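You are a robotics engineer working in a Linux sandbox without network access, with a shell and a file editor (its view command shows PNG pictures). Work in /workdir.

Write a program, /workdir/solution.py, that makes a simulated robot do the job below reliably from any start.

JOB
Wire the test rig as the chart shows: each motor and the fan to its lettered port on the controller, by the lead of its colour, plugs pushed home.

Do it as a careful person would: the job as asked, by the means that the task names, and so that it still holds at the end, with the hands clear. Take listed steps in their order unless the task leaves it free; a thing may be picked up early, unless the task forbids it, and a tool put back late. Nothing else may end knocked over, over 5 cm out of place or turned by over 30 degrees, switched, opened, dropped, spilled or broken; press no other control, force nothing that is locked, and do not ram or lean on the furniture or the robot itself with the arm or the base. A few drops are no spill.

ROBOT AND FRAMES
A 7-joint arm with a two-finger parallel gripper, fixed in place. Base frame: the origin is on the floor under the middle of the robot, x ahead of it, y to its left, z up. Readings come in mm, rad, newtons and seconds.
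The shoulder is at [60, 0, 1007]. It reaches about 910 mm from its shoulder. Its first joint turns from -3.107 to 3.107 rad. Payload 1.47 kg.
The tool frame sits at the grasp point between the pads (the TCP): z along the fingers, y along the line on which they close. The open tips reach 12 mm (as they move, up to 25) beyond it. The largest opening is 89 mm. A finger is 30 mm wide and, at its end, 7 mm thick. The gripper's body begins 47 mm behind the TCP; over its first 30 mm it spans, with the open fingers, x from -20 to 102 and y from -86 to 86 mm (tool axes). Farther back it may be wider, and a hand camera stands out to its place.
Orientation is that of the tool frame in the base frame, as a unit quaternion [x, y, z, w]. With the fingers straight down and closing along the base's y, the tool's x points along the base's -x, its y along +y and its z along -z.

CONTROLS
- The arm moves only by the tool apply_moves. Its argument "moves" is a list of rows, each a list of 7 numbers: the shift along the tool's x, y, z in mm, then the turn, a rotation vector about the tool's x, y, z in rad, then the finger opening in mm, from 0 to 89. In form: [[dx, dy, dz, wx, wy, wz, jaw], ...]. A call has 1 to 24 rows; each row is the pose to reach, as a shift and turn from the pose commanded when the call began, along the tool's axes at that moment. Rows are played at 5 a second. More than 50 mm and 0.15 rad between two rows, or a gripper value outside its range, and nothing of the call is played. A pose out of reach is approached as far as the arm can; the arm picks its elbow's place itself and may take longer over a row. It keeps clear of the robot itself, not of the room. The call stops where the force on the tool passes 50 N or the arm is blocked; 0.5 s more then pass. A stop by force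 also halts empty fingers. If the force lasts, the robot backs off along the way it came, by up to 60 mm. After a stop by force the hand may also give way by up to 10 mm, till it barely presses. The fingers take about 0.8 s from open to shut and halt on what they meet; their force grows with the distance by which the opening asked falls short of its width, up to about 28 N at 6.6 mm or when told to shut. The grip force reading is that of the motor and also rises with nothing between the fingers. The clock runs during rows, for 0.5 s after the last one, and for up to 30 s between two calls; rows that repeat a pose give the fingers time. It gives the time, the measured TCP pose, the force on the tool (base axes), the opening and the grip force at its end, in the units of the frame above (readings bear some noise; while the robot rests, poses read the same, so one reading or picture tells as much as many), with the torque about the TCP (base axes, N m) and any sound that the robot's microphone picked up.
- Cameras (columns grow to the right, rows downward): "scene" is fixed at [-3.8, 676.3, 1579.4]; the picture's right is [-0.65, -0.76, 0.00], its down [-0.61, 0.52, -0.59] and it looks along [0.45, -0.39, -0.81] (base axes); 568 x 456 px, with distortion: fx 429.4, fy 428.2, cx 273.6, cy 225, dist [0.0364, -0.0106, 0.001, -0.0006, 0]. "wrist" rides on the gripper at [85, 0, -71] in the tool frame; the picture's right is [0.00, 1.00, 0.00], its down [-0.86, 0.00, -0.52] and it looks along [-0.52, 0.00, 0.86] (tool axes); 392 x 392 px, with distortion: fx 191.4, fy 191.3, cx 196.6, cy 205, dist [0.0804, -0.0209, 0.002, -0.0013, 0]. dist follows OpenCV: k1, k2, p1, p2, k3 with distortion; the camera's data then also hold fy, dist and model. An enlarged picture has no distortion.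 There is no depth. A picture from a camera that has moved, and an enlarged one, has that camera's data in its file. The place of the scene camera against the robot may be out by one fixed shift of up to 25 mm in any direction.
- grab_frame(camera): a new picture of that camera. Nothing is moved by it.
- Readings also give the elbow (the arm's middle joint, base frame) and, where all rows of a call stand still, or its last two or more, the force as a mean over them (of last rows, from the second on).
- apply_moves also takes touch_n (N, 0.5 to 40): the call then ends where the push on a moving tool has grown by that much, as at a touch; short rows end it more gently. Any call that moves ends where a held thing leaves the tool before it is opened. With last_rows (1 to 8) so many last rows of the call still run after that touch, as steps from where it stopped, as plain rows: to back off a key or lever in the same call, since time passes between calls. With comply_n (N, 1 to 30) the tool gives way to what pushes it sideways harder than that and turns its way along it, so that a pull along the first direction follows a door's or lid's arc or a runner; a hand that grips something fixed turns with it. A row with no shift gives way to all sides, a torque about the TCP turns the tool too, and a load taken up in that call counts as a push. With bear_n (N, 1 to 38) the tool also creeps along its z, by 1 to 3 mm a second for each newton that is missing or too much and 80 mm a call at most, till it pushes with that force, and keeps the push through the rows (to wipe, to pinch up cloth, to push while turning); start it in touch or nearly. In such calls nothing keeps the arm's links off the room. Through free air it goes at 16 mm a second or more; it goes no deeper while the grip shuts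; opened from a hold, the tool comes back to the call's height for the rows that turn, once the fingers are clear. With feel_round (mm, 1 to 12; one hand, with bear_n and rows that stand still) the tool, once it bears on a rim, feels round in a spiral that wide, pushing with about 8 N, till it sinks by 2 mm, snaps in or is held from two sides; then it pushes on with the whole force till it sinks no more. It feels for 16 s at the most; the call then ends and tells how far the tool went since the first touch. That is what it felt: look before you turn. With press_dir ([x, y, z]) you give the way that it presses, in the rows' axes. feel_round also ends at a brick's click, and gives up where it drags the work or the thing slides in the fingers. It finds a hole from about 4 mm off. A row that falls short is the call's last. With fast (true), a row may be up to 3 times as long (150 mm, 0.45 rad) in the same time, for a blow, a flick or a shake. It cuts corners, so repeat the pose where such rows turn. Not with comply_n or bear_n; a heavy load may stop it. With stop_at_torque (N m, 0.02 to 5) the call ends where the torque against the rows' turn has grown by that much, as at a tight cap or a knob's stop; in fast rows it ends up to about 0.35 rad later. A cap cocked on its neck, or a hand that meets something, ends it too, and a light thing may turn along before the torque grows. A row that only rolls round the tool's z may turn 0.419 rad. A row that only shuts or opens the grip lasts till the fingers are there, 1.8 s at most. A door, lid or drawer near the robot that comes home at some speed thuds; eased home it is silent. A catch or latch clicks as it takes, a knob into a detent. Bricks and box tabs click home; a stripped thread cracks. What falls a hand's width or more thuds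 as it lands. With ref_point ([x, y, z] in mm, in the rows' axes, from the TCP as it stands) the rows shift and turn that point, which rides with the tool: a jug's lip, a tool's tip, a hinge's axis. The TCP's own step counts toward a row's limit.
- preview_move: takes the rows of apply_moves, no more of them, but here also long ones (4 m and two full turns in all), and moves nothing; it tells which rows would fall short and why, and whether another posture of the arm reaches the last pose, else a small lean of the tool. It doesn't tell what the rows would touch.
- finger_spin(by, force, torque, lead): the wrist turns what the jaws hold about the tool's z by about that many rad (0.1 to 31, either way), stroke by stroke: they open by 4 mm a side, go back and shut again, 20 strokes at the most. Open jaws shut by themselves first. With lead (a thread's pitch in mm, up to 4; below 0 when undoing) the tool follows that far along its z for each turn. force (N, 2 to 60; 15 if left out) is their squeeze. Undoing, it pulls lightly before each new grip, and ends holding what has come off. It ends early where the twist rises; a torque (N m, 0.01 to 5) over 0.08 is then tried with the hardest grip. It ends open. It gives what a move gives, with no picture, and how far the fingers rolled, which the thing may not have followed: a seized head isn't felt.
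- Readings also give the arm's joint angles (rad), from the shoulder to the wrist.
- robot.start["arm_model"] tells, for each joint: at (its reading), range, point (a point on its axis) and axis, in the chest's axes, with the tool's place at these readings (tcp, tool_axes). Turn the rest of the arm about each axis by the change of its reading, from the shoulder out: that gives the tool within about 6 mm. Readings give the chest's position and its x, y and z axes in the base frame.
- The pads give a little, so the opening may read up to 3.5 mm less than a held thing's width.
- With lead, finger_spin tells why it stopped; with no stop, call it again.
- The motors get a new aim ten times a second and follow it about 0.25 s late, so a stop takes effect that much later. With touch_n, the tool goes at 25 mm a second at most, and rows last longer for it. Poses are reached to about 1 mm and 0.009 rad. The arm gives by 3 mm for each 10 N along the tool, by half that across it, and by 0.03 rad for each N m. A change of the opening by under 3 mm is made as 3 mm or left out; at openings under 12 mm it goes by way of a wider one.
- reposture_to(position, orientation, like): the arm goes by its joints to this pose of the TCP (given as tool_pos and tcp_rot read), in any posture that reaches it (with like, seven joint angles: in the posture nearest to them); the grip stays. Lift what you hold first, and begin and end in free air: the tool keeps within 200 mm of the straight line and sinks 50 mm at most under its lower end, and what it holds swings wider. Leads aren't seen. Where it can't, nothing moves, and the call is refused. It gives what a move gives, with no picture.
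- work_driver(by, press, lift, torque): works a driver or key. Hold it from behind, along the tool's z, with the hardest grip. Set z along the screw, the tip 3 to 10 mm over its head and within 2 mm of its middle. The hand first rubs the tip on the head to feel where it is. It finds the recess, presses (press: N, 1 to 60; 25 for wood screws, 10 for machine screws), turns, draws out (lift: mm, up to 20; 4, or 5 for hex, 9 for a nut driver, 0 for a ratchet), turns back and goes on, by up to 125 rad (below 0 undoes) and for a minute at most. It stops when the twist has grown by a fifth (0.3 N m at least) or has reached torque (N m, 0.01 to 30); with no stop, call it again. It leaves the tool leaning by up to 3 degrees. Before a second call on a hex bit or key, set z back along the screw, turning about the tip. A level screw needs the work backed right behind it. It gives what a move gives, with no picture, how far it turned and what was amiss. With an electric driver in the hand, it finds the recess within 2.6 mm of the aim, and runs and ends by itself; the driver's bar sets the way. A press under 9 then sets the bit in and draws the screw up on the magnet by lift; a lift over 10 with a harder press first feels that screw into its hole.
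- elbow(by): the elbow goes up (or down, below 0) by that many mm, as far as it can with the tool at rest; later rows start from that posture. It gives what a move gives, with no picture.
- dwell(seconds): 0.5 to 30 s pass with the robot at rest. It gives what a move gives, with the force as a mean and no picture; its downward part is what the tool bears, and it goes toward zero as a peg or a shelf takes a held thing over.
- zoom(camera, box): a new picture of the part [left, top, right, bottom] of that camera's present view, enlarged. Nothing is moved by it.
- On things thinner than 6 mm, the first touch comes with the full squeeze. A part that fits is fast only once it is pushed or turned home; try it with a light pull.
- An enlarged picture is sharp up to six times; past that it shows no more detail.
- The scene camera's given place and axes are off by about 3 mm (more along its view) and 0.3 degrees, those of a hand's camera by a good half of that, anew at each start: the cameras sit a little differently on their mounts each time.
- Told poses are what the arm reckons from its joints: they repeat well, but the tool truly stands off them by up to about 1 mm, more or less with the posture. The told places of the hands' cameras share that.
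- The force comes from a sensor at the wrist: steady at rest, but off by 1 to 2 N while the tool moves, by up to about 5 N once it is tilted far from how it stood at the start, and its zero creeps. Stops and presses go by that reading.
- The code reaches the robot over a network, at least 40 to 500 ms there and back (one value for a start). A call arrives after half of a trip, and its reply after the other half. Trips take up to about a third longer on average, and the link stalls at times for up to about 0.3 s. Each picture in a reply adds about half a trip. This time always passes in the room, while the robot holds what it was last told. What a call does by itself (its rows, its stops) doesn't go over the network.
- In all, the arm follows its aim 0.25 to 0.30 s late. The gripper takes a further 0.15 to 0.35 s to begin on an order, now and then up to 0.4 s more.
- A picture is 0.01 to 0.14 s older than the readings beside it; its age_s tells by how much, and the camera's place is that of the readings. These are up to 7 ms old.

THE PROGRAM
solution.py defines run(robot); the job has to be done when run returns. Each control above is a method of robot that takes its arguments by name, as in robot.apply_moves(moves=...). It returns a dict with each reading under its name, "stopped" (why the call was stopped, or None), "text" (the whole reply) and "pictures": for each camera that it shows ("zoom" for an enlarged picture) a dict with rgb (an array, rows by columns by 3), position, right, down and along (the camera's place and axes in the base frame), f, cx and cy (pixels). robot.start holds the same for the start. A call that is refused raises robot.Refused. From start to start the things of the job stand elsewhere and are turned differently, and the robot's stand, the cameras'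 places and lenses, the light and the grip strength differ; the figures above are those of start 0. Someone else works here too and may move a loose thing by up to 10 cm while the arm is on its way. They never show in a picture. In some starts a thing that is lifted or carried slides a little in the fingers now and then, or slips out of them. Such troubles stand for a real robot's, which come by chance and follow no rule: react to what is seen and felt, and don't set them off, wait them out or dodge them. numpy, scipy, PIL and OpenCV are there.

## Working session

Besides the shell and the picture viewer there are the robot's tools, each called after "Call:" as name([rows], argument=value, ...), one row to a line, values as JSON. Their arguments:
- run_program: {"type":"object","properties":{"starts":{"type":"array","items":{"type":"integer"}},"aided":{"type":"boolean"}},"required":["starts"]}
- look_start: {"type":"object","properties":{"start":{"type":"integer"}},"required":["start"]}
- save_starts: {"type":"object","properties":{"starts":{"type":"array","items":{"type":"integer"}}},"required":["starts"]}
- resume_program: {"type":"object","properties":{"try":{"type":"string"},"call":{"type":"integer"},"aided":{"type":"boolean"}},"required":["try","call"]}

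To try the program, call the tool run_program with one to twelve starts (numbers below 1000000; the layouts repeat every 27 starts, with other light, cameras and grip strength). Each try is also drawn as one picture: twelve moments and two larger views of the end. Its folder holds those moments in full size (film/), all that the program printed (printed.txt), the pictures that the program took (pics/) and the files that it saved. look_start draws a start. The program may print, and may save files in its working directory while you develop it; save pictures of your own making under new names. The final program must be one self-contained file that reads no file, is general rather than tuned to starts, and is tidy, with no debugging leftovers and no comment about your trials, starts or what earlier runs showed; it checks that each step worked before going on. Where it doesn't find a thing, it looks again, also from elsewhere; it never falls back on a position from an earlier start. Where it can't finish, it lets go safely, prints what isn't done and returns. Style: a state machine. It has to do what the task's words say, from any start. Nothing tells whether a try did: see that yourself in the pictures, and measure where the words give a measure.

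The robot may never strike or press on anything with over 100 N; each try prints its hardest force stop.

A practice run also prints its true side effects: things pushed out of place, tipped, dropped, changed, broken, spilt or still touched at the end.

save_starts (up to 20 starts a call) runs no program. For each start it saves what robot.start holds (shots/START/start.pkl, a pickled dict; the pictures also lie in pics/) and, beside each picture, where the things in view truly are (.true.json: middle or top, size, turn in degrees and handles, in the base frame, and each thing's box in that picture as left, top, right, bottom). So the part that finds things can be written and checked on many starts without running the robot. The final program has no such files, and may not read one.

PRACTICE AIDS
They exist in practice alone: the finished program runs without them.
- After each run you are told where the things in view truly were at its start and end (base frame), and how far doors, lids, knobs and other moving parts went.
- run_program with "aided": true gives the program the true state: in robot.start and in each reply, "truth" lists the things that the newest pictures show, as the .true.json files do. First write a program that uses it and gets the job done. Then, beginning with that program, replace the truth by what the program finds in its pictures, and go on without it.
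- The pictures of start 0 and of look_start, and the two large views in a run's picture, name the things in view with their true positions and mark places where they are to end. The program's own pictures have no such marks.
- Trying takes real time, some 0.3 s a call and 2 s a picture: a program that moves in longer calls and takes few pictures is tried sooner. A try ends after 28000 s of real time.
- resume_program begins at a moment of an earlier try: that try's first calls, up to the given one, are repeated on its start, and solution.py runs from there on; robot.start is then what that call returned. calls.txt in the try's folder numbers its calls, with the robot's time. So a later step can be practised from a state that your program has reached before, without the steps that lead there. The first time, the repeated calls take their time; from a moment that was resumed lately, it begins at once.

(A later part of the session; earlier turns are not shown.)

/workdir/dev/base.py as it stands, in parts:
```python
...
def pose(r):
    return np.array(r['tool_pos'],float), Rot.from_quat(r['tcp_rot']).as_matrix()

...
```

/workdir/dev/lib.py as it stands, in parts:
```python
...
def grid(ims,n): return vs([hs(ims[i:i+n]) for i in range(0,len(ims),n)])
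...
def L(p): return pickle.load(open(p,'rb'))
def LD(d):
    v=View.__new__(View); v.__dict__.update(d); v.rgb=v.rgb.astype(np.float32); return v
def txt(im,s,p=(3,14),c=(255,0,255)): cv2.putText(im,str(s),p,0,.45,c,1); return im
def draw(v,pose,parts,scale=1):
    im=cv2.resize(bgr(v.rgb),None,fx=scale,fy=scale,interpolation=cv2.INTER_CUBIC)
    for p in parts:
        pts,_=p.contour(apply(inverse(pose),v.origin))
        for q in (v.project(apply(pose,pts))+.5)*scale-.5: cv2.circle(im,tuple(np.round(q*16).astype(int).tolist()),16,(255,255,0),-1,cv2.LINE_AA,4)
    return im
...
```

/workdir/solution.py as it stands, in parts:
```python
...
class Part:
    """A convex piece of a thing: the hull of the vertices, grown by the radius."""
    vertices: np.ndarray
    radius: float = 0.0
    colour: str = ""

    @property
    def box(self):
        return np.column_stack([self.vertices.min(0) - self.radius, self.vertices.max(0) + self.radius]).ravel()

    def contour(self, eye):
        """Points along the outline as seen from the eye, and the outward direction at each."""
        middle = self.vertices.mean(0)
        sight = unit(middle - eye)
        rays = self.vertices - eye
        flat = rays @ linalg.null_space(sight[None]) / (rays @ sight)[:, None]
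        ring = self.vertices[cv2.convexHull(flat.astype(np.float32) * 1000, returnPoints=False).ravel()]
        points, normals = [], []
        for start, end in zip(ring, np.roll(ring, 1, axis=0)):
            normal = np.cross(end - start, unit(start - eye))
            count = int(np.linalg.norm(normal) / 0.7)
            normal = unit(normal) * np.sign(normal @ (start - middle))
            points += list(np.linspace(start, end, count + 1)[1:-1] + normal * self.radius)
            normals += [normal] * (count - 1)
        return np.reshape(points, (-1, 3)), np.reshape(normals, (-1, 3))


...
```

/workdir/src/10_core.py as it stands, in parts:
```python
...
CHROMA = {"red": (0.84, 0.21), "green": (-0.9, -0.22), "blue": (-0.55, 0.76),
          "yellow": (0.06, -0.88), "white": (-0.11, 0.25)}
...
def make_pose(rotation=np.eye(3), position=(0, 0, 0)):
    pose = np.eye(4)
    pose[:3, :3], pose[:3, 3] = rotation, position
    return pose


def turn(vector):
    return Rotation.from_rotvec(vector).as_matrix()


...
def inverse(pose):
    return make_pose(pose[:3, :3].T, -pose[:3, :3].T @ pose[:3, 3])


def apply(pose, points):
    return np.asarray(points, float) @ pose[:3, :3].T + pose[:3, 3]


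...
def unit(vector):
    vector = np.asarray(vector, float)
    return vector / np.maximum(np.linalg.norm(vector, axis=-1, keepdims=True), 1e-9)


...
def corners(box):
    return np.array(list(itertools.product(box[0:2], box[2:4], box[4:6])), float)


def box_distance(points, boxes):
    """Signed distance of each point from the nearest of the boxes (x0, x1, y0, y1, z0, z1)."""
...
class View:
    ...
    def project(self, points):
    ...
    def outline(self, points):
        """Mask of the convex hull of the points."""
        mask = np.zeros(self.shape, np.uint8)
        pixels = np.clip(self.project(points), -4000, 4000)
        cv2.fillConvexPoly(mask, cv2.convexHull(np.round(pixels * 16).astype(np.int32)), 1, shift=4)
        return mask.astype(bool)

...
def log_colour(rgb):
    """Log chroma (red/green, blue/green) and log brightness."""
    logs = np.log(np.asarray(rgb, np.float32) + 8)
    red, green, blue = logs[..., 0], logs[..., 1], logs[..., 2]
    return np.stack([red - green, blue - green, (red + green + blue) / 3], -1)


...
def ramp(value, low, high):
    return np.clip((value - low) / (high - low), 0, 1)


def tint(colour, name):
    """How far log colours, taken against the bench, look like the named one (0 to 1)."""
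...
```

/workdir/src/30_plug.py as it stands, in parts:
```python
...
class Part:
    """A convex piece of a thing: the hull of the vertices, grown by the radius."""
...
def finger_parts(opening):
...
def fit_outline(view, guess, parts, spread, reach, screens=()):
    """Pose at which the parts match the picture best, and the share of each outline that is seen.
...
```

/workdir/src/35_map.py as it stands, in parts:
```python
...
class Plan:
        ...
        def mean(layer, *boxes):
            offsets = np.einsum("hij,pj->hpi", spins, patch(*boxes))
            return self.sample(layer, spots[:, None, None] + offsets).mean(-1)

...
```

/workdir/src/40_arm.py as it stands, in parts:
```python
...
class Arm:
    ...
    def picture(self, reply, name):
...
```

View /workdir/runs/013_start2/film.png

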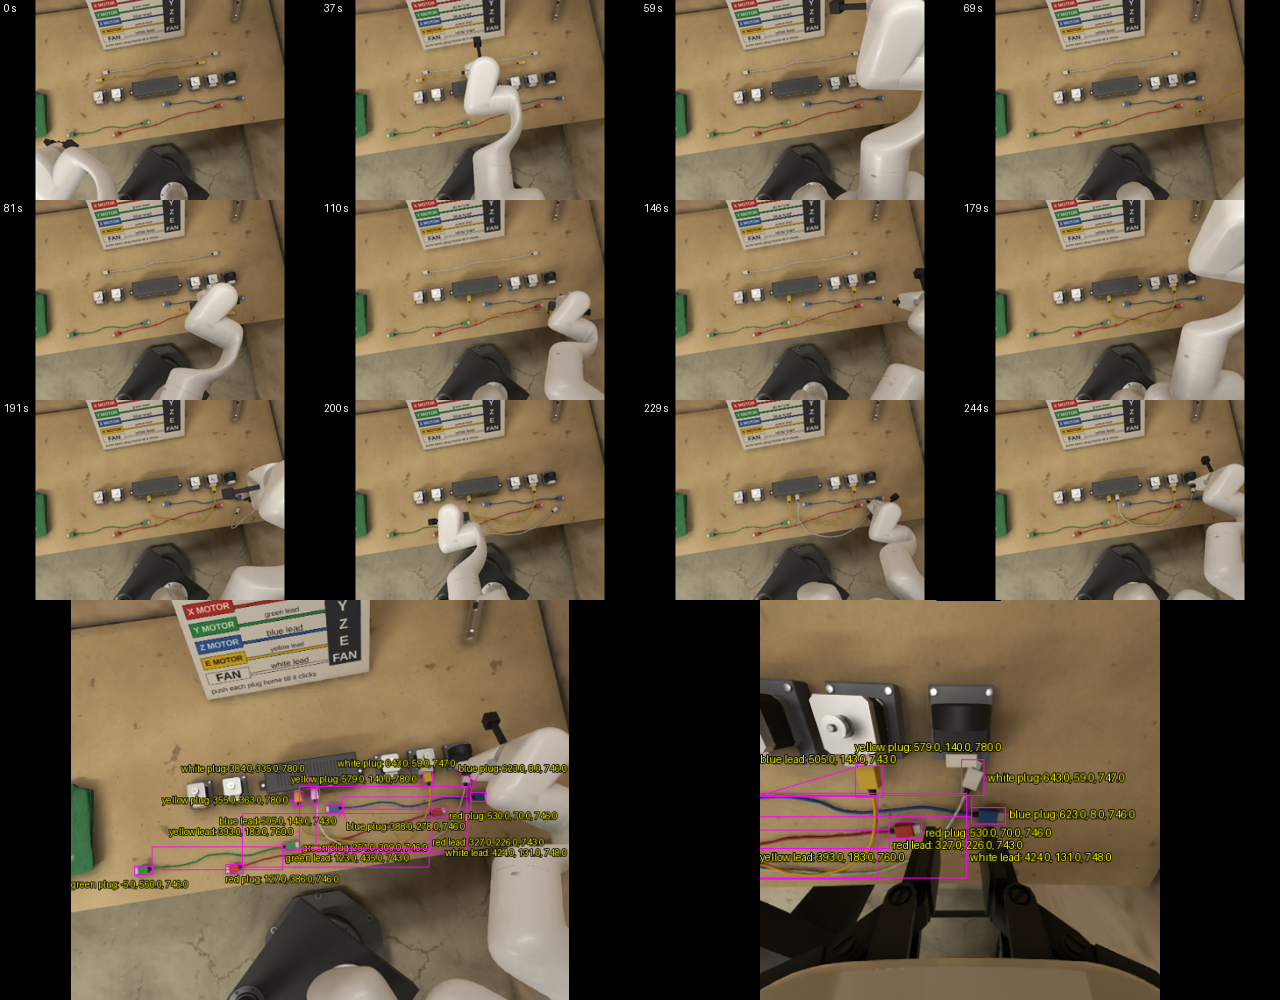

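```bash
cd /workdir && cat > dev/fits.py <<'E'
exec(open('/workdir/dev/lib.py').read())
def LF(run,n):
    d=L(f'/workdir/runs/{run}/fit{int(n):03d}.pkl'); v=d['view']; v['rgb']=cv2.imdecode(v['rgb'],1); v['hidden']=np.zeros(v['shape'],bool); d['view']=LD(v)
    d['parts']=[Part(*p) for p in d['parts']]; return d
if __name__=='__main__' and len(sys.argv)>1:
    ims=[]
    for a in sys.argv[1:]:
        run,ns=a.split(':')
        for n in ns.split(','):
            d=LF(run,n); ims.append(txt(draw(d['view'],d['pose'],d['parts']),'%s %s %s'%(run,n,np.round(d['seen'],2))))
    cv2.imwrite('/workdir/v/a.png',grid(ims,4))
E
grep -v "^  gap" runs/013_start7/log.txt | tail -n +8 | grep -v TRUTH | cut -c1-190; python3 dev/fits.py 013_start2:13,14,15,18,19,20 013_start7:14,15
```

```text
   fit001 yellow (-243.2 109.0 4.8 h179.7 up1.1 roll0.4) moved [ 3.22 -1.   -1.23] intool [  8.89   0.28 111.66] pitch 3.7 seen [0.99 1.  ]
   fit002 yellow (-243.5 109.0 4.9 h179.8 up0.7 roll-0.1) moved [0.25 0.04 0.08] intool [ 7.86 -0.15 57.95] pitch 5.4 seen [0.98 0.98]
   fit003 yellow (-243.7 108.9 4.4 h179.7 up0.3 roll0.4) moved [ 0.22  0.09 -0.45] intool [ 9.71 -0.29 22.99] pitch 5.5 seen [0.93 0.98]
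   fit004 yellow (-243.3 108.7 59.8 h178.8 up7.9 roll-0.0) moved [ 1.74 -0.16 -4.91] intool [10.97  0.16 28.05] pitch -2.5 seen [0.75 0.73]
   socket [-41.22  -0.58  43.8 ] 0.68
   socket [-39.11  -0.58  44.35] 0.66
socket [-40.25   1.99  39.4 ]
   fit005 yellow (-40.7 -48.9 37.9 h90.2 up12.8 roll-0.4) moved [-1.84  0.04 -1.42] intool [ 9.19  0.1  29.56] pitch -15.4 seen [0.93 0.98]
relaxed [-0.18 -4.8   1.1 ]
['(370.0 -48.0 6.0 h12.0 up0.0 roll0.0)']
   fit006 yellow (369.5 -47.5 4.5 h10.6 up1.1 roll0.1) moved [-0.42  0.55 -1.5 ] intool [ -6.51   6.01 115.23] pitch 10.8 seen [0.99 1.  ]
   fit007 yellow (369.4 -47.2 4.0 h10.5 up0.8 roll0.5) moved [-0.    0.31 -0.52] intool [ 7.25  3.22 61.89] pitch 5.3 seen [0.99 1.  ]
   fit008 yellow (369.2 -47.1 3.5 h10.7 up0.3 roll0.1) moved [-0.17  0.21 -0.46] intool [ 8.64 -0.6  27.24] pitch 5.6 seen [0.95 0.98]
   fit009 yellow (367.4 -51.7 63.8 h9.6 up-0.0 roll10.0) moved [ 0.07 -0.12  0.37] intool [ 8.75  0.12 26.88] pitch 5.8 seen [0.53 0.84]
   socket [272.83   0.36  45.39] 0.96
   socket [275.76   0.36  45.15] 0.96
socket [274.27   3.87  38.97]
   fit010 yellow (274.0 -44.3 38.8 h88.9 up0.6 roll-0.4) moved [-0.08  0.1  -0.09] intool [ 8.67  0.02 26.96] pitch 5.3 seen [0.54 0.94]
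   !! 151.1 None ['heard: snap']
relaxed [-1.68 -6.91 -0.1 ]
   fit011 white (-295.5 185.6 4.8 h177.8 up0.6 roll0.9) moved [-0.48 -1.65 -1.17] intool [  2.83  -0.19 112.21] pitch 4.5 seen [0.92 0.92]
   fit012 white (-295.6 185.2 4.2 h178.0 up0.5 roll0.4) moved [ 0.1   0.41 -0.62] intool [ 7.89  0.54 57.99] pitch 5.1 seen [0.89 0.89]
   fit013 white (-295.7 185.3 4.0 h177.7 up0.1 roll0.7) moved [ 0.02 -0.05 -0.19] intool [10.43  0.01 23.49] pitch 5.0 seen [0.73 0.94]
   fit014 white (-294.3 185.7 62.8 h177.9 up3.2 roll-0.0) moved [-0.2   0.02 -0.15] intool [10.22 -0.02 23.62] pitch 2.7 seen [0.38 0.85]
   socket [-1.63 -0.46 44.08] 0.90
   socket [ 0.77 -0.46 43.98] 0.91
socket [-0.45  2.3  39.01]
   fit015 white (-1.1 -46.6 37.8 h90.0 up3.3 roll0.3) moved [ 0.12  0.13 -0.94] intool [10.3  -0.16 24.57] pitch -0.6 seen [0.54 0.86]
   !! 243.3 None ['heard: snap']
relaxed [-0.38 -6.4   1.5 ]
['(344.0 -122.0 6.0 h30.0 up0.0 roll0.0)']
   fit016 white (343.6 -121.1 4.7 h29.0 up1.1 roll-0.1) moved [ 0.12  1.03 -1.3 ] intool [  2.95  -1.13 113.01] pitch 4.2 seen [0.82 0.97]
   fit017 white (343.3 -120.6 4.4 h29.0 up4.5 roll-0.2) moved [-0.05  0.54 -0.29] intool [ 7.78 -0.54 58.24] pitch 1.4 seen [0.81 0.83]
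   !! 259.4 stopped in row 1: the force on the tool changed by as much as was asked; the commanded pose now lies on the row's line, as far along as the tool got []
   fit018 white (342.7 -120.8 3.8 h28.9 up4.5 roll-0.1) moved [-0.64  0.16 -0.57] intool [ 8.77  0.13 26.77] pitch 5.2 seen [0.8  0.87]
   fit019 white (338.9 -122.6 64.1 h29.3 up7.6 roll-0.1) moved [-1.89  0.41  1.57] intool [ 7.04 -0.41 25.03] pitch 1.9 seen [0.05 0.49]
   !! 264.2 stopped in row 1: the held thing left the tool; the commanded pose is now the measured one []
```

View /workdir/v/a.png

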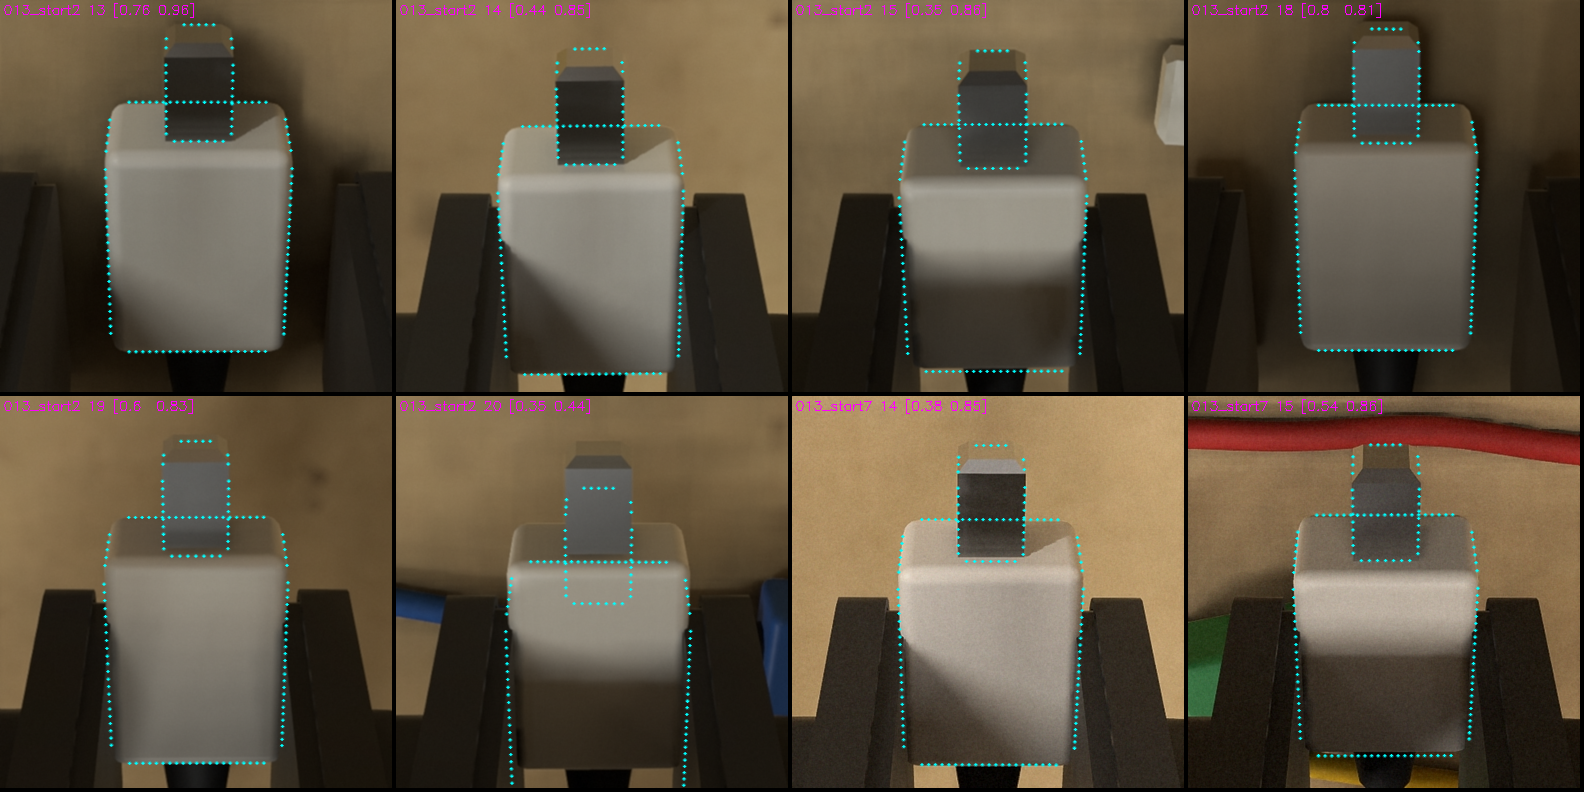

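```bash
cd /workdir && head -2 runs/013_start7/log.txt; sed -n 8p runs/013_start7/log.txt | tr '|' '\n' | cut -c1-40 | tr '\n' ' '; echo; sed -n 3,7p runs/013_start7/log.txt | cut -c1-220; grep -E "^  gap|snap|^socket" runs/013_start7/log.txt; python3 dev/fits.py 013_start7:0,3,4,5,8,9,18,19
```

```text
   fit000 black (100.3 -111.4 150.5 h0.1 up0.2 roll179.9) moved [-0.12  0.93 -0.2 ] intool [-0.12  0.93 -0.2 ] pitch 0.0 seen [0.41 0.36 0.44 0.3 ]
lens [-0.12  0.93 -0.2 ]
   TRUTH t=44.6 tool (337.0 33.2 299.7 h  r [-349.  -30.    6.] yaw177 tilt90 ftz  r [163. -53.   6.] yaw-2 tilt90 ftz[740  g [-371. -122.    6.] yaw-177 tilt90 ft  g [ -14. -108.    6.] yaw2 tilt90 ftz[7  b [ -25. -162.    6.] yaw-168 tilt90 ft  b [326. -92.   6.] yaw11 tilt90 ftz[740  y [-242.  110.    6.] yaw-179 tilt90 ft  y [271. 108.   6.] yaw0 tilt90 ftz[740.  w [-295.  186.    6.] yaw178 tilt90 ftz  w [268. 167.   6.] yaw-1 tilt90 ftz[740 
red ['(-348.0 -32.0 6.0 h180.0 up0.0 roll0.0)', '(164.0 -54.0 6.0 h0.0 up0.0 roll0.0)'] [array([-271.91,    0.62,   40.  ]), array([39.54, -0.41, 40.  ])]
green ['(-14.0 -110.0 6.0 h0.0 up0.0 roll0.0)', '(-370.0 -124.0 6.0 h-174.0 up0.0 roll0.0)'] [array([-187.6 ,    0.92,   40.  ]), array([-79.07,  -0.77,  40.  ])]
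blue ['(-26.0 -164.0 6.0 h-168.0 up0.0 roll0.0)', '(324.0 -94.0 6.0 h12.0 up0.0 roll0.0)'] [array([79.09, -0.32, 40.  ]), array([190.94,   0.18,  40.  ])]
yellow ['(-240.0 108.0 6.0 h180.0 up0.0 roll0.0)', '(270.0 108.0 6.0 h0.0 up0.0 roll0.0)'] [array([-39.52,  -0.58,  40.  ]), array([274.87,   0.36,  40.  ])]
white ['(-294.0 186.0 6.0 h174.0 up0.0 roll0.0)', '(268.0 166.0 6.0 h0.0 up0.0 roll0.0)'] [array([-0.03, -0.46, 40.  ]), array([363.64,   0.45,  40.  ])]
socket [-40.25   1.99  39.4 ]
  gap 6.0 is 5.1 [-0.09 -2.7   0.2 ]
  gap 4.0 is 4.3 [ 0.42 -5.    1.4 ]
  gap 2.0 is 3.7 [ 0.22 -6.9   0.8 ]
  gap 0.0 is 2.4 [-0.17 -9.8   3.8 ]
  gap -2.0 is 1.5 [ -0.26 -13.2    6.1 ]
  gap -4.0 is 1.5 [ -0.44 -17.1    7.8 ]
  gap -6.0 is 1.5 [ -0.83 -20.6    9.3 ]
  gap -8.0 is 1.5 [ -2.82 -25.81  11.7 ]
  gap -10.0 is 1.5 [ -2.8  -30.81  13.9 ]
socket [274.27   3.87  38.97]
  gap 6.0 is 3.7 [-0.49 -1.9  -0.3 ]
  gap 4.0 is 3.5 [-2.28 -5.61  0.4 ]
  gap 2.0 is 3.3 [-3.17 -8.71  1.4 ]
  gap 0.0 is 3.1 [ -3.96 -11.31   2.  ]
  gap -2.0 is 3.0 [ -4.15 -14.81   3.8 ]
  gap -4.0 is 3.1 [ -7.44 -19.22   5.3 ]
  gap -6.0 is 2.5 [ -8.03 -22.03   6.  ]
  gap -8.0 is 1.9 [ -7.82 -23.13   6.4 ]
   !! 151.1 None ['heard: snap']
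  gap -10.0 is -6.2 [ -4.55 -14.01   4.  ]
socket [-0.45  2.3  39.01]
  gap 6.0 is 5.1 [-0.79 -2.9  -0.6 ]
  gap 4.0 is 3.6 [-0.58 -5.9   0.5 ]
  gap 2.0 is 2.3 [-0.78 -7.    0.7 ]
  gap 0.0 is 1.8 [-1.07 -8.8   2.  ]
  gap -2.0 is 1.4 [ -1.46 -11.6    3.6 ]
  gap -4.0 is 0.7 [ -2.05 -14.21   5.3 ]
   !! 243.3 None ['heard: snap']
  gap -6.0 is -3.6 [ -1.76 -12.21   3.9 ]
```

View /workdir/v/a.png

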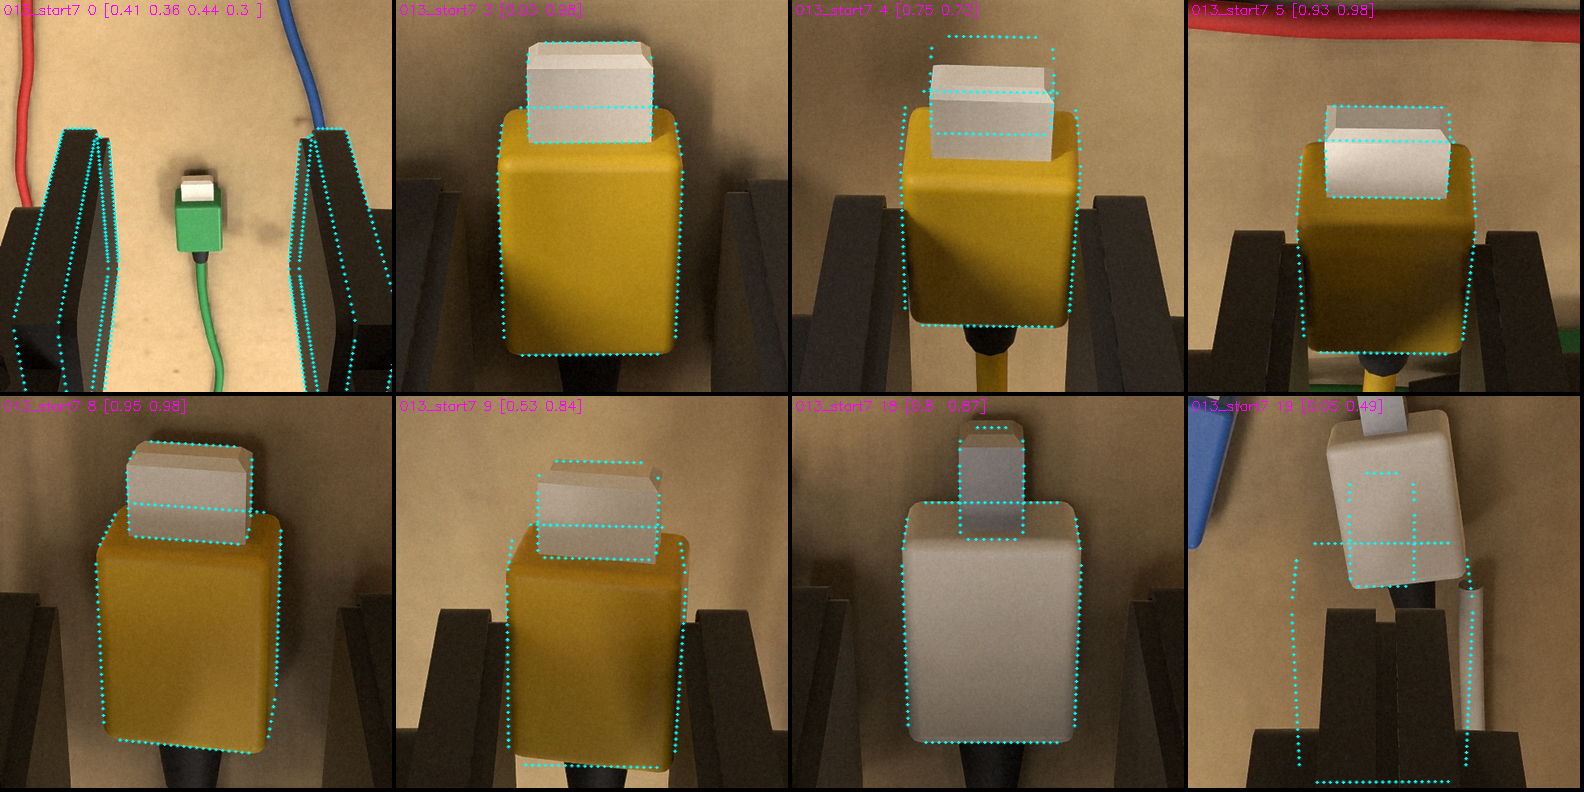

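```bash
cd /workdir && cat > dev/t.py <<'E'
exec(open('/workdir/dev/fits.py').read().split("if __name__")[0])
def bench_colour(rgb):
    l=log_colour(rgb).reshape(-1,3); return np.median(l[l[:,2]>np.percentile(l[:,2],65)],0)
mount=L('runs/012_start0/out.pkl')['mount']; mount[:3,3]=[85,0,-71]
ims=[]
for s in range(6):
  o=L(f'runs/012_start{s}/out.pkl'); line=''
  for k in ('f40_0','f28_0','f18_0'):
    v=LD(o[k]); tool=v.pose@inverse(mount); P=finger_parts(o[k]['w'])
    fp,fq=fit_outline(v,tool,P,(3,3,3,1e-4,1e-4,1e-4),5); line+=' %s %s'%((inverse(tool)@fp)[:3,3],np.round(np.mean(fq),2))
  print(s,line)
d=LF('013_start7',0); e=LF('013_start2',0)
cv2.imwrite('v/a.png',hs([draw(x['view'],x['pose'],x['parts'],3)[300:1176,0:620] for x in (d,e)]))
E
python3 dev/t.py
```

```text
0  [-0.62  0.12 -2.36] 0.26 [-0.79  0.12 -1.35] 0.19 [-0.6   0.15 -1.43] 0.19
1  [ 0.51 -0.22 -4.8 ] 0.23 [ 8.77  2.52 -1.46] 0.07 [-0.25 -0.11 -3.43] 0.15
2  [ 0.07 -0.36 -0.95] 0.28 [ 0.11 -0.36 -0.15] 0.2 [ 0.49 -0.37 -0.41] 0.18
3  [ 0.72 -1.74 -2.76] 0.26 [ 0.72 -1.64 -2.21] 0.16 [-0.2  -1.59 -0.73] 0.16
4  [-2.65 -0.52 -0.37] 0.2 [-2.1  -0.63 -0.38] 0.14 [-2.74 -0.4   0.68] 0.15
5  [ 1.37  0.26 -1.44] 0.28 [ 1.09  0.25 -0.19] 0.21 [ 1.44  0.25 -0.41] 0.19
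```

View /workdir/v/a.png

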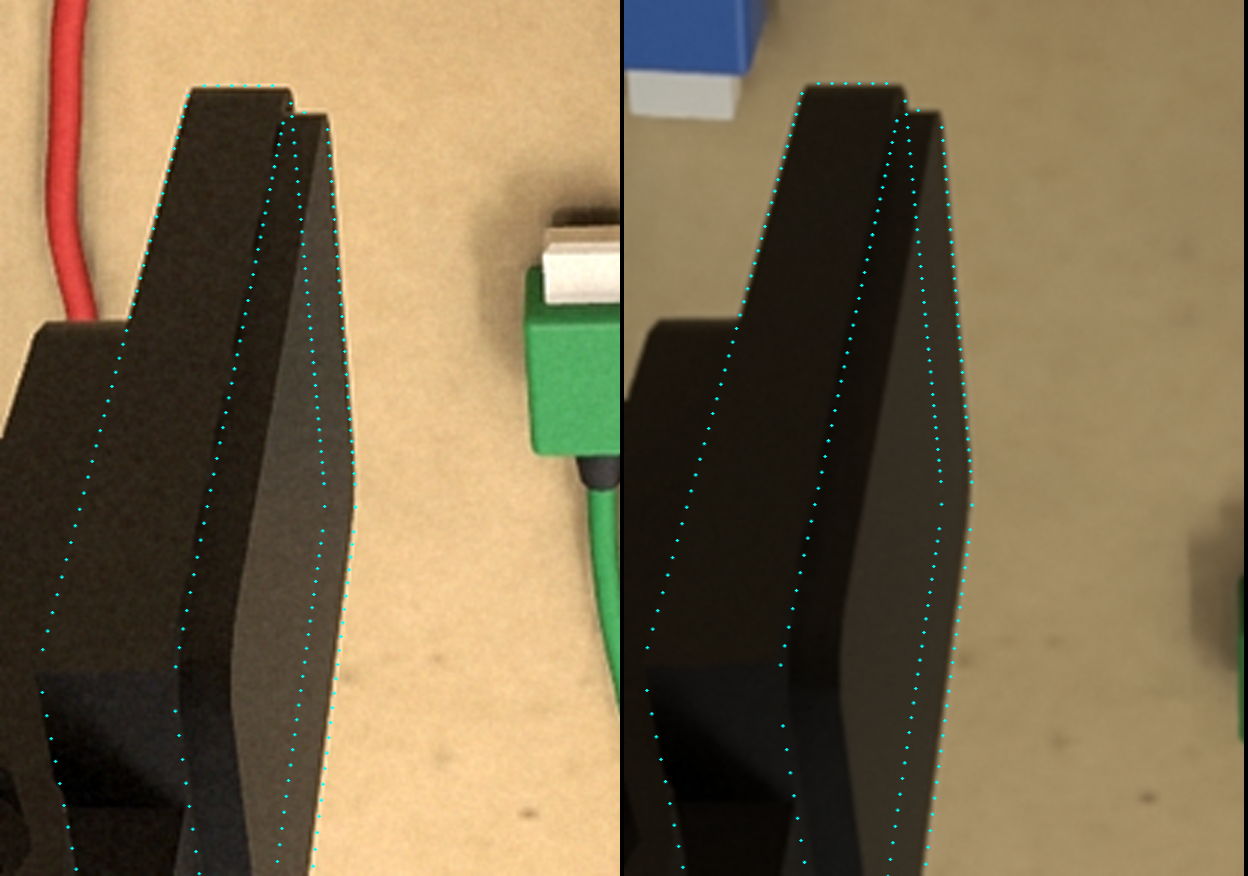

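```bash
cd /workdir && cat > src/30_plug.py <<'E'


# ---------------------------------------------------------------- fitting outlines

@dataclass
class Part:
    """A convex piece of a thing: the hull of the vertices, grown by the radius."""
    vertices: np.ndarray
    radius: float = 0.0
    colour: str = ""

    @property
    def box(self):
        return np.column_stack([self.vertices.min(0) - self.radius, self.vertices.max(0) + self.radius]).ravel()

    def contour(self, eye):
        """Points along the outline as seen from the eye, the outward direction at each, and its weight."""
        middle = self.vertices.mean(0)
        sight = unit(middle - eye)
        rays = self.vertices - eye
        flat = rays @ linalg.null_space(sight[None]) / (rays @ sight)[:, None]
        ring = self.vertices[cv2.convexHull(flat.astype(np.float32) * 1000, returnPoints=False).ravel()]
        samples = []
        for start, end in zip(ring, np.roll(ring, 1, axis=0)):
            normal = np.cross(end - start, unit(start - eye))
            count = int(np.linalg.norm(normal) / 0.8)
            normal = unit(normal) * np.sign(normal @ (start - middle))
            if count > 2:
                points = np.linspace(start, end, count + 1)[1:-1] + normal * self.radius
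                samples += [[*point, *normal, count ** -0.5] for point in points]
        return np.reshape(samples, (-1, 7))


def plug_parts(colour, square):
    tip, wide, high = (22, 3.15, 3.15) if square else (21, 6, 2.5)
    shoulder = corners((tip - 1, tip - 1, -wide, wide, -high, high))
    return [Part(corners((-10.8, 10.8, -7.8, 7.8, -4.8, 4.8)), 1.2, colour),
            Part(corners((12, tip - 1, -wide, wide, -high, high))),
            Part(np.vstack([shoulder, corners((tip, tip, 1 - wide, wide - 1, 1 - high, high - 1))]))]


def finger_parts(opening):
    parts = []
    for side, (inner, outer, length, tip) in itertools.product((-1, 1), ((0, 2, 15, 23), (2, 7, 16, 24))):
        span = side * (opening / 2 + np.array([inner, outer]))
        rounded = [corners((-length + cut, length - cut, *span, -14, tip - 1 + cut)) for cut in (0, 1)]
        parts.append(Part(np.vstack(rounded), 0, "black"))
    return parts


class Outline:
    """Fits the outline of a thing to a picture. Screens are boxes in its axes that hide what is behind them."""

    step = 0.1

    def __init__(self, view, parts, screens=()):
        self.view, self.parts, self.screens = view, parts, list(screens)
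        smooth, bench = cv2.GaussianBlur(view.rgb, (0, 0), 0.8), bench_colour(view.rgb)
        self.colour = log_colour(smooth) - bench
        self.shades = np.sqrt((smooth + 4) / np.exp(bench[2]))
        self.covers = {part.colour: tint(self.colour, part.colour).astype(np.float32) for part in parts if part.colour}

    def profiles(self, pose, reach, blur):
        """For points on the outline: how a change of pose moves each along its normal, its weight,
        the contrast along that normal, and how far the part's colour ends there."""
        eye = apply(inverse(pose), self.view.origin)
        places = np.arange(-round(reach / self.step), round(reach / self.step) + 1) * self.step
        found = []
        for part in self.parts:
            samples = part.contour(eye)
            sight = samples[:, None, :3] + unit(eye - samples[:, :3])[:, None] * np.geomspace(0.3, 30, 14)[:, None]
            others = self.screens + [other.box for other in self.parts if other is not part]
            samples = samples[box_distance(sight, others).min(1, initial=1) > 0]
            points, normals = samples[:, :3], samples[:, 3:6]
            if not len(points):
                continue
            pixels = self.view.project(apply(pose, points[:, None] + places[:, None] * normals[:, None]))
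            shades = cv2.remap(self.shades, pixels.astype(np.float32), None, cv2.INTER_LINEAR)
            slope = ndimage.gaussian_filter1d(shades, blur / self.step, axis=1, order=1, mode="nearest")
            contrast = np.linalg.norm(slope, axis=-1) * max(blur, 0.25) / self.step * 2.5
            ending = np.full(contrast.shape, 0.5)
            if part.colour:
                covered = cv2.remap(self.covers[part.colour], pixels.astype(np.float32), None, cv2.INTER_LINEAR)
                ending = ndimage.correlate1d(covered, np.repeat([1, 0, -1], (6, 7, 6)) / 6, mode="nearest")
            inside = self.view.inside(pixels, 4 + 3 * blur)
            found.append((np.hstack([normals, np.cross(points, normals)]), samples[:, 6], contrast * inside, ending))
        return places, *map(np.concatenate, zip(*found))

    def search(self, pose, reach, turns):
        """The best of the pose's turned variants, shifted across the line of sight by up to reach."""
        results = []
        for vector in turns:
            variant = pose @ make_pose(turn(vector))
            places, slopes, weights, contrast, ending = self.profiles(variant, 1.5 * reach + 1, 0.3)
            strength = np.tanh(contrast / 0.12) * (1 + ending) - 0.7 * np.tanh(ndimage.uniform_filter1d(contrast, 25) / 0.12)
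            across = linalg.null_space(apply(inverse(variant), self.view.origin)[None]).T
            shifts = np.array(list(itertools.product(np.arange(-reach, reach + 0.1, 0.25), repeat=2))) @ across
            columns = np.round((shifts @ slopes[:, :3].T - places[0]) / self.step).astype(int)
            scores = strength[np.arange(len(weights)), columns] @ weights / weights.sum()
            scores -= 0.03 * np.linalg.norm(shifts, axis=1) / reach + 0.1 * np.linalg.norm(vector)
            results.append((scores.max(), variant @ make_pose(position=shifts[np.argmax(scores)])))
        return max(results, key=lambda result: result[0])[1]

    def refine(self, pose, spread):
        """The pose drawn onto the nearest edges, and the share of the outline that has one.

        spread tells how far it may be off along and about its own axes."""
        stiffness = np.diag(1 / np.square(spread))
        start, change = pose, np.zeros(6)
        for reach in (0.9, 0.7, 0.5, 0.4, 0.35):
            places, slopes, weights, contrast, ending = self.profiles(pose, reach + 1, 0.1)
            best = np.argmax(contrast * (1.2 + ending) * np.exp(-0.5 * (places / reach) ** 2), axis=1)
            peak = contrast[np.arange(len(best)), best]
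            bump = np.maximum(contrast - 0.6 * peak[:, None], 0) * (abs(places - places[best, None]) < 0.45) + 1e-9
            offsets, sure = bump @ places / bump.sum(1), ramp(peak, 0.03, 0.12)
            update = np.zeros(6)
            for tolerance in np.geomspace(reach, reach / 3, 4):
                trust = weights * sure / (1 + ((offsets - slopes @ update) / tolerance) ** 2) / 0.2 ** 2
                update = np.linalg.solve(slopes.T * trust @ slopes + stiffness,
                                         slopes.T * trust @ offsets - stiffness @ change)
            change += update
            pose = start @ make_pose(turn(change[3:]), change[:3])
        return pose, np.average(sure * (abs(offsets - slopes @ update) < 0.25), weights=weights)

    def hue(self, pose):
        """Name of the lead colour that is nearest to that of the first part."""
        colours = self.colour[self.view.outline(apply(pose, self.parts[0].vertices))]
        if not len(colours):
            return ""
        chroma = np.median(colours[colours[:, 2] >= np.median(colours[:, 2]), :2], 0)
        return min(CHROMA, key=lambda name: np.linalg.norm(chroma - 0.8 * np.array(CHROMA[name])))

    def fit_plug(self, guess, reach, swings, spread):
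        """Pose of a plug near the guess, and how well it matches.

        swings are the turns to try about its x, y and z, in degrees either way."""
        pose = self.search(guess, reach, [np.zeros(3)])
        for axis in (2, 1, 0):
            angles = np.radians(np.arange(-swings[axis], swings[axis] + 1, 3 if axis else 6))
            pose = self.search(pose, reach if axis else 1.5, np.outer(angles, np.eye(3)[axis]))
        pose, match = self.refine(pose, spread)
        return pose, match * (self.hue(pose) == self.parts[0].colour)
E
python3 - <<'E'
s=open('/workdir/dev/lib.py').read()
s=s.replace("pts,_=p.contour(apply(inverse(pose),v.origin))","pts=p.contour(apply(inverse(pose),v.origin))[:,:3]")
open('/workdir/dev/lib.py','w').write(s)
E
cat > dev/t.py <<'E'
exec(open('/workdir/dev/fits.py').read().split("if __name__")[0])
ims=[]
rng=np.random.default_rng(0)
for run,N in (('013_start2',21),('013_start7',20)):
  for n in range(1,N):
    d=LF(run,n); c=d['parts'][0].colour; P=plug_parts(c,c=='white'); held=len(d['screens'])>0
    O=Outline(d['view'],P,d['screens']); t=time.time()
    args=(4,(6,30,3),(2,2,2,.1,.1,.05)) if held else (d['reach'],(6,15,12),(2,2,2,.1,.1,.1))
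    p,m=O.fit_plug(d['guess'],*args); t=time.time()-t
    g=d['guess']@make_pose(turn([0,0,0 if held else .1]),[2,-1.5*(not held),0]); p2,m2=O.fit_plug(g,*args)
    r=inverse(d['tool'])@p; old=inverse(d['pose'])@p
    print(run[4:],n,c[0],'H' if held else ' ','%.2f'%m,'z%.1f'%(p[2,3]-740),r[:3,3],'pitch%.1f roll%.1f yaw%.1f'%tuple(np.degrees([np.arctan2(r[2,0],r[0,0]),np.arcsin(r[2,1]),np.arcsin(r[1,0])])),'again %.1f %.2f'%(np.linalg.norm(p2[:3,3]-p[:3,3]),m2),'%.1fs'%t)
    if (run,n) in [('013_start2',k) for k in (15,18,19,20)]+[('013_start7',k) for k in (4,9,15,19)]: ims.append(txt(draw(d['view'],p,P),'%d %.2f'%(n,m)))
cv2.imwrite('v/a.png',grid(ims,4))
E
python3 dev/t.py
```

```text
start2 1 y   0.94 z5.9 [  7.51  -2.9  107.87] pitch2.8 roll0.4 yaw-1.6 again 0.1 0.95 0.2s
start2 2 y   1.00 z5.3 [ 8.8  -0.   56.89] pitch5.0 roll-0.4 yaw-0.2 again 0.1 1.00 0.1s
start2 3 y   0.98 z5.4 [ 9.22  0.9  22.21] pitch5.6 roll0.1 yaw0.5 again 0.1 0.98 0.1s
start2 4 y H 0.98 z65.6 [ 9.05  0.   22.65] pitch5.6 roll0.2 yaw-0.2 again 0.3 0.96 0.1s
start2 5 y H 1.00 z39.6 [ 8.97  0.03 22.8 ] pitch7.3 roll-0.0 yaw-0.1 again 0.3 0.94 0.1s
start2 6 y   1.00 z5.1 [  6.31  -0.79 112.51] pitch5.0 roll1.2 yaw-4.3 again 0.2 1.00 0.2s
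start2 7 y   1.00 z5.7 [ 7.09 -1.11 56.92] pitch5.4 roll0.3 yaw0.1 again 0.2 1.00 0.1s
start2 8 y   0.96 z5.6 [ 9.96  0.57 21.94] pitch4.6 roll-0.4 yaw0.2 again 0.1 0.96 0.1s
start2 9 y H 0.94 z65.0 [ 9.71 -0.1  22.22] pitch4.8 roll0.6 yaw0.1 again 0.3 0.90 0.1s
start2 10 y H 0.93 z39.7 [ 9.87 -0.14 22.05] pitch5.0 roll-0.3 yaw0.6 again 0.3 0.91 0.1s
start2 11 w   0.96 z3.9 [  5.45   2.07 111.4 ] pitch5.0 roll-0.7 yaw-1.3 again 0.1 0.96 0.2s
start2 12 w   0.98 z5.2 [ 7.83  0.45 58.2 ] pitch6.0 roll-0.5 yaw0.2 again 0.1 0.98 0.1s
start2 13 w   0.97 z5.2 [10.14  0.07 22.2 ] pitch5.1 roll-0.4 yaw0.2 again 0.2 0.97 0.1s
start2 14 w H 0.82 z64.6 [ 9.41 -0.31 23.1 ] pitch5.8 roll-0.7 yaw0.1 again 0.4 0.82 0.1s
start2 15 w H 0.96 z39.1 [ 9.75 -0.27 23.3 ] pitch2.2 roll-0.6 yaw0.2 again 0.2 0.96 0.1s
start2 16 w   0.99 z5.1 [  7.04  -0.86 111.79] pitch5.6 roll1.6 yaw-3.5 again 0.1 0.99 0.2s
start2 17 w   0.92 z5.9 [ 8.34  0.38 56.88] pitch13.3 roll0.1 yaw0.1 again 0.1 0.92 0.1s
start2 18 w   1.00 z5.3 [ 9.5   0.02 24.15] pitch9.6 roll-0.3 yaw0.2 again 0.1 1.00 0.1s
start2 19 w H 0.95 z65.3 [ 9.4  -0.15 24.36] pitch9.9 roll-0.2 yaw-0.2 again 0.3 0.93 0.1s
start2 20 w H 0.94 z40.4 [ 9.73 -0.14 24.  ] pitch9.2 roll-0.5 yaw0.0 again 0.3 0.94 0.1s
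start7 1 y   0.92 z4.4 [  8.72   0.27 112.  ] pitch4.0 roll-0.1 yaw0.5 again 0.1 0.92 0.2s
start7 2 y   1.00 z4.8 [ 7.83 -0.19 57.99] pitch5.5 roll0.0 yaw-0.0 again 0.1 1.00 0.1s
start7 3 y   1.00 z4.5 [ 9.77 -0.28 22.9 ] pitch5.5 roll-0.5 yaw-0.0 again 0.1 1.00 0.1s
start7 4 y H 0.77 z64.0 [ 8.12  0.23 23.54] pitch12.4 roll2.0 yaw0.5 again 4.5 0.86 0.1s
start7 5 y H 0.91 z38.3 [ 9.57  0.21 29.11] pitch-15.8 roll1.2 yaw0.1 again 0.4 0.87 0.1s
start7 6 y   1.00 z4.3 [ -6.63   6.02 115.41] pitch10.9 roll4.9 yaw1.4 again 0.3 0.99 0.2s
start7 7 y   0.99 z3.9 [ 7.2   3.24 61.94] pitch5.5 roll9.5 yaw0.2 again 0.3 0.96 0.1s
start7 8 y   0.98 z3.6 [ 8.71 -0.6  27.17] pitch5.5 roll9.7 yaw-0.3 again 0.3 0.98 0.1s
start7 9 y H 0.84 z62.8 [ 8.11  0.69 27.66] pitch6.4 roll9.8 yaw-0.1 again 0.5 0.85 0.1s
start7 10 y H 0.97 z38.6 [ 8.47  0.79 27.17] pitch5.7 roll10.0 yaw0.4 again 0.5 0.91 0.1s
start7 11 w   0.93 z4.2 [  2.48  -0.2  112.81] pitch5.1 roll-0.6 yaw2.1 again 0.1 0.92 0.2s
start7 12 w   0.99 z4.2 [ 7.82  0.54 58.04] pitch5.4 roll0.0 yaw0.1 again 0.1 0.99 0.1s
start7 13 w   0.95 z4.0 [10.41  0.04 23.5 ] pitch5.1 roll-0.3 yaw-0.2 again 0.1 0.95 0.1s
start7 14 w H 0.90 z62.4 [ 9.91 -0.27 23.97] pitch5.7 roll-1.8 yaw1.0 again 0.2 0.89 0.1s
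start7 15 w H 0.87 z37.5 [10.26 -0.46 24.92] pitch-1.7 roll-2.3 yaw0.9 again 0.4 0.88 0.1s
start7 16 w   1.00 z4.2 [  2.61  -1.13 113.51] pitch5.7 roll-0.1 yaw1.0 again 0.1 1.00 0.2s
start7 17 w   0.94 z4.7 [ 8.21 -0.55 57.95] pitch13.6 roll0.1 yaw0.4 again 0.1 0.94 0.1s
start7 18 w   0.83 z3.9 [ 9.27  0.09 26.76] pitch17.6 roll0.0 yaw0.2 again 0.2 1.00 0.1s
start7 19 w H 0.47 z61.6 [11.7  -0.85 28.38] pitch5.7 roll-8.9 yaw-5.1 again 0.9 0.45 0.1s
```

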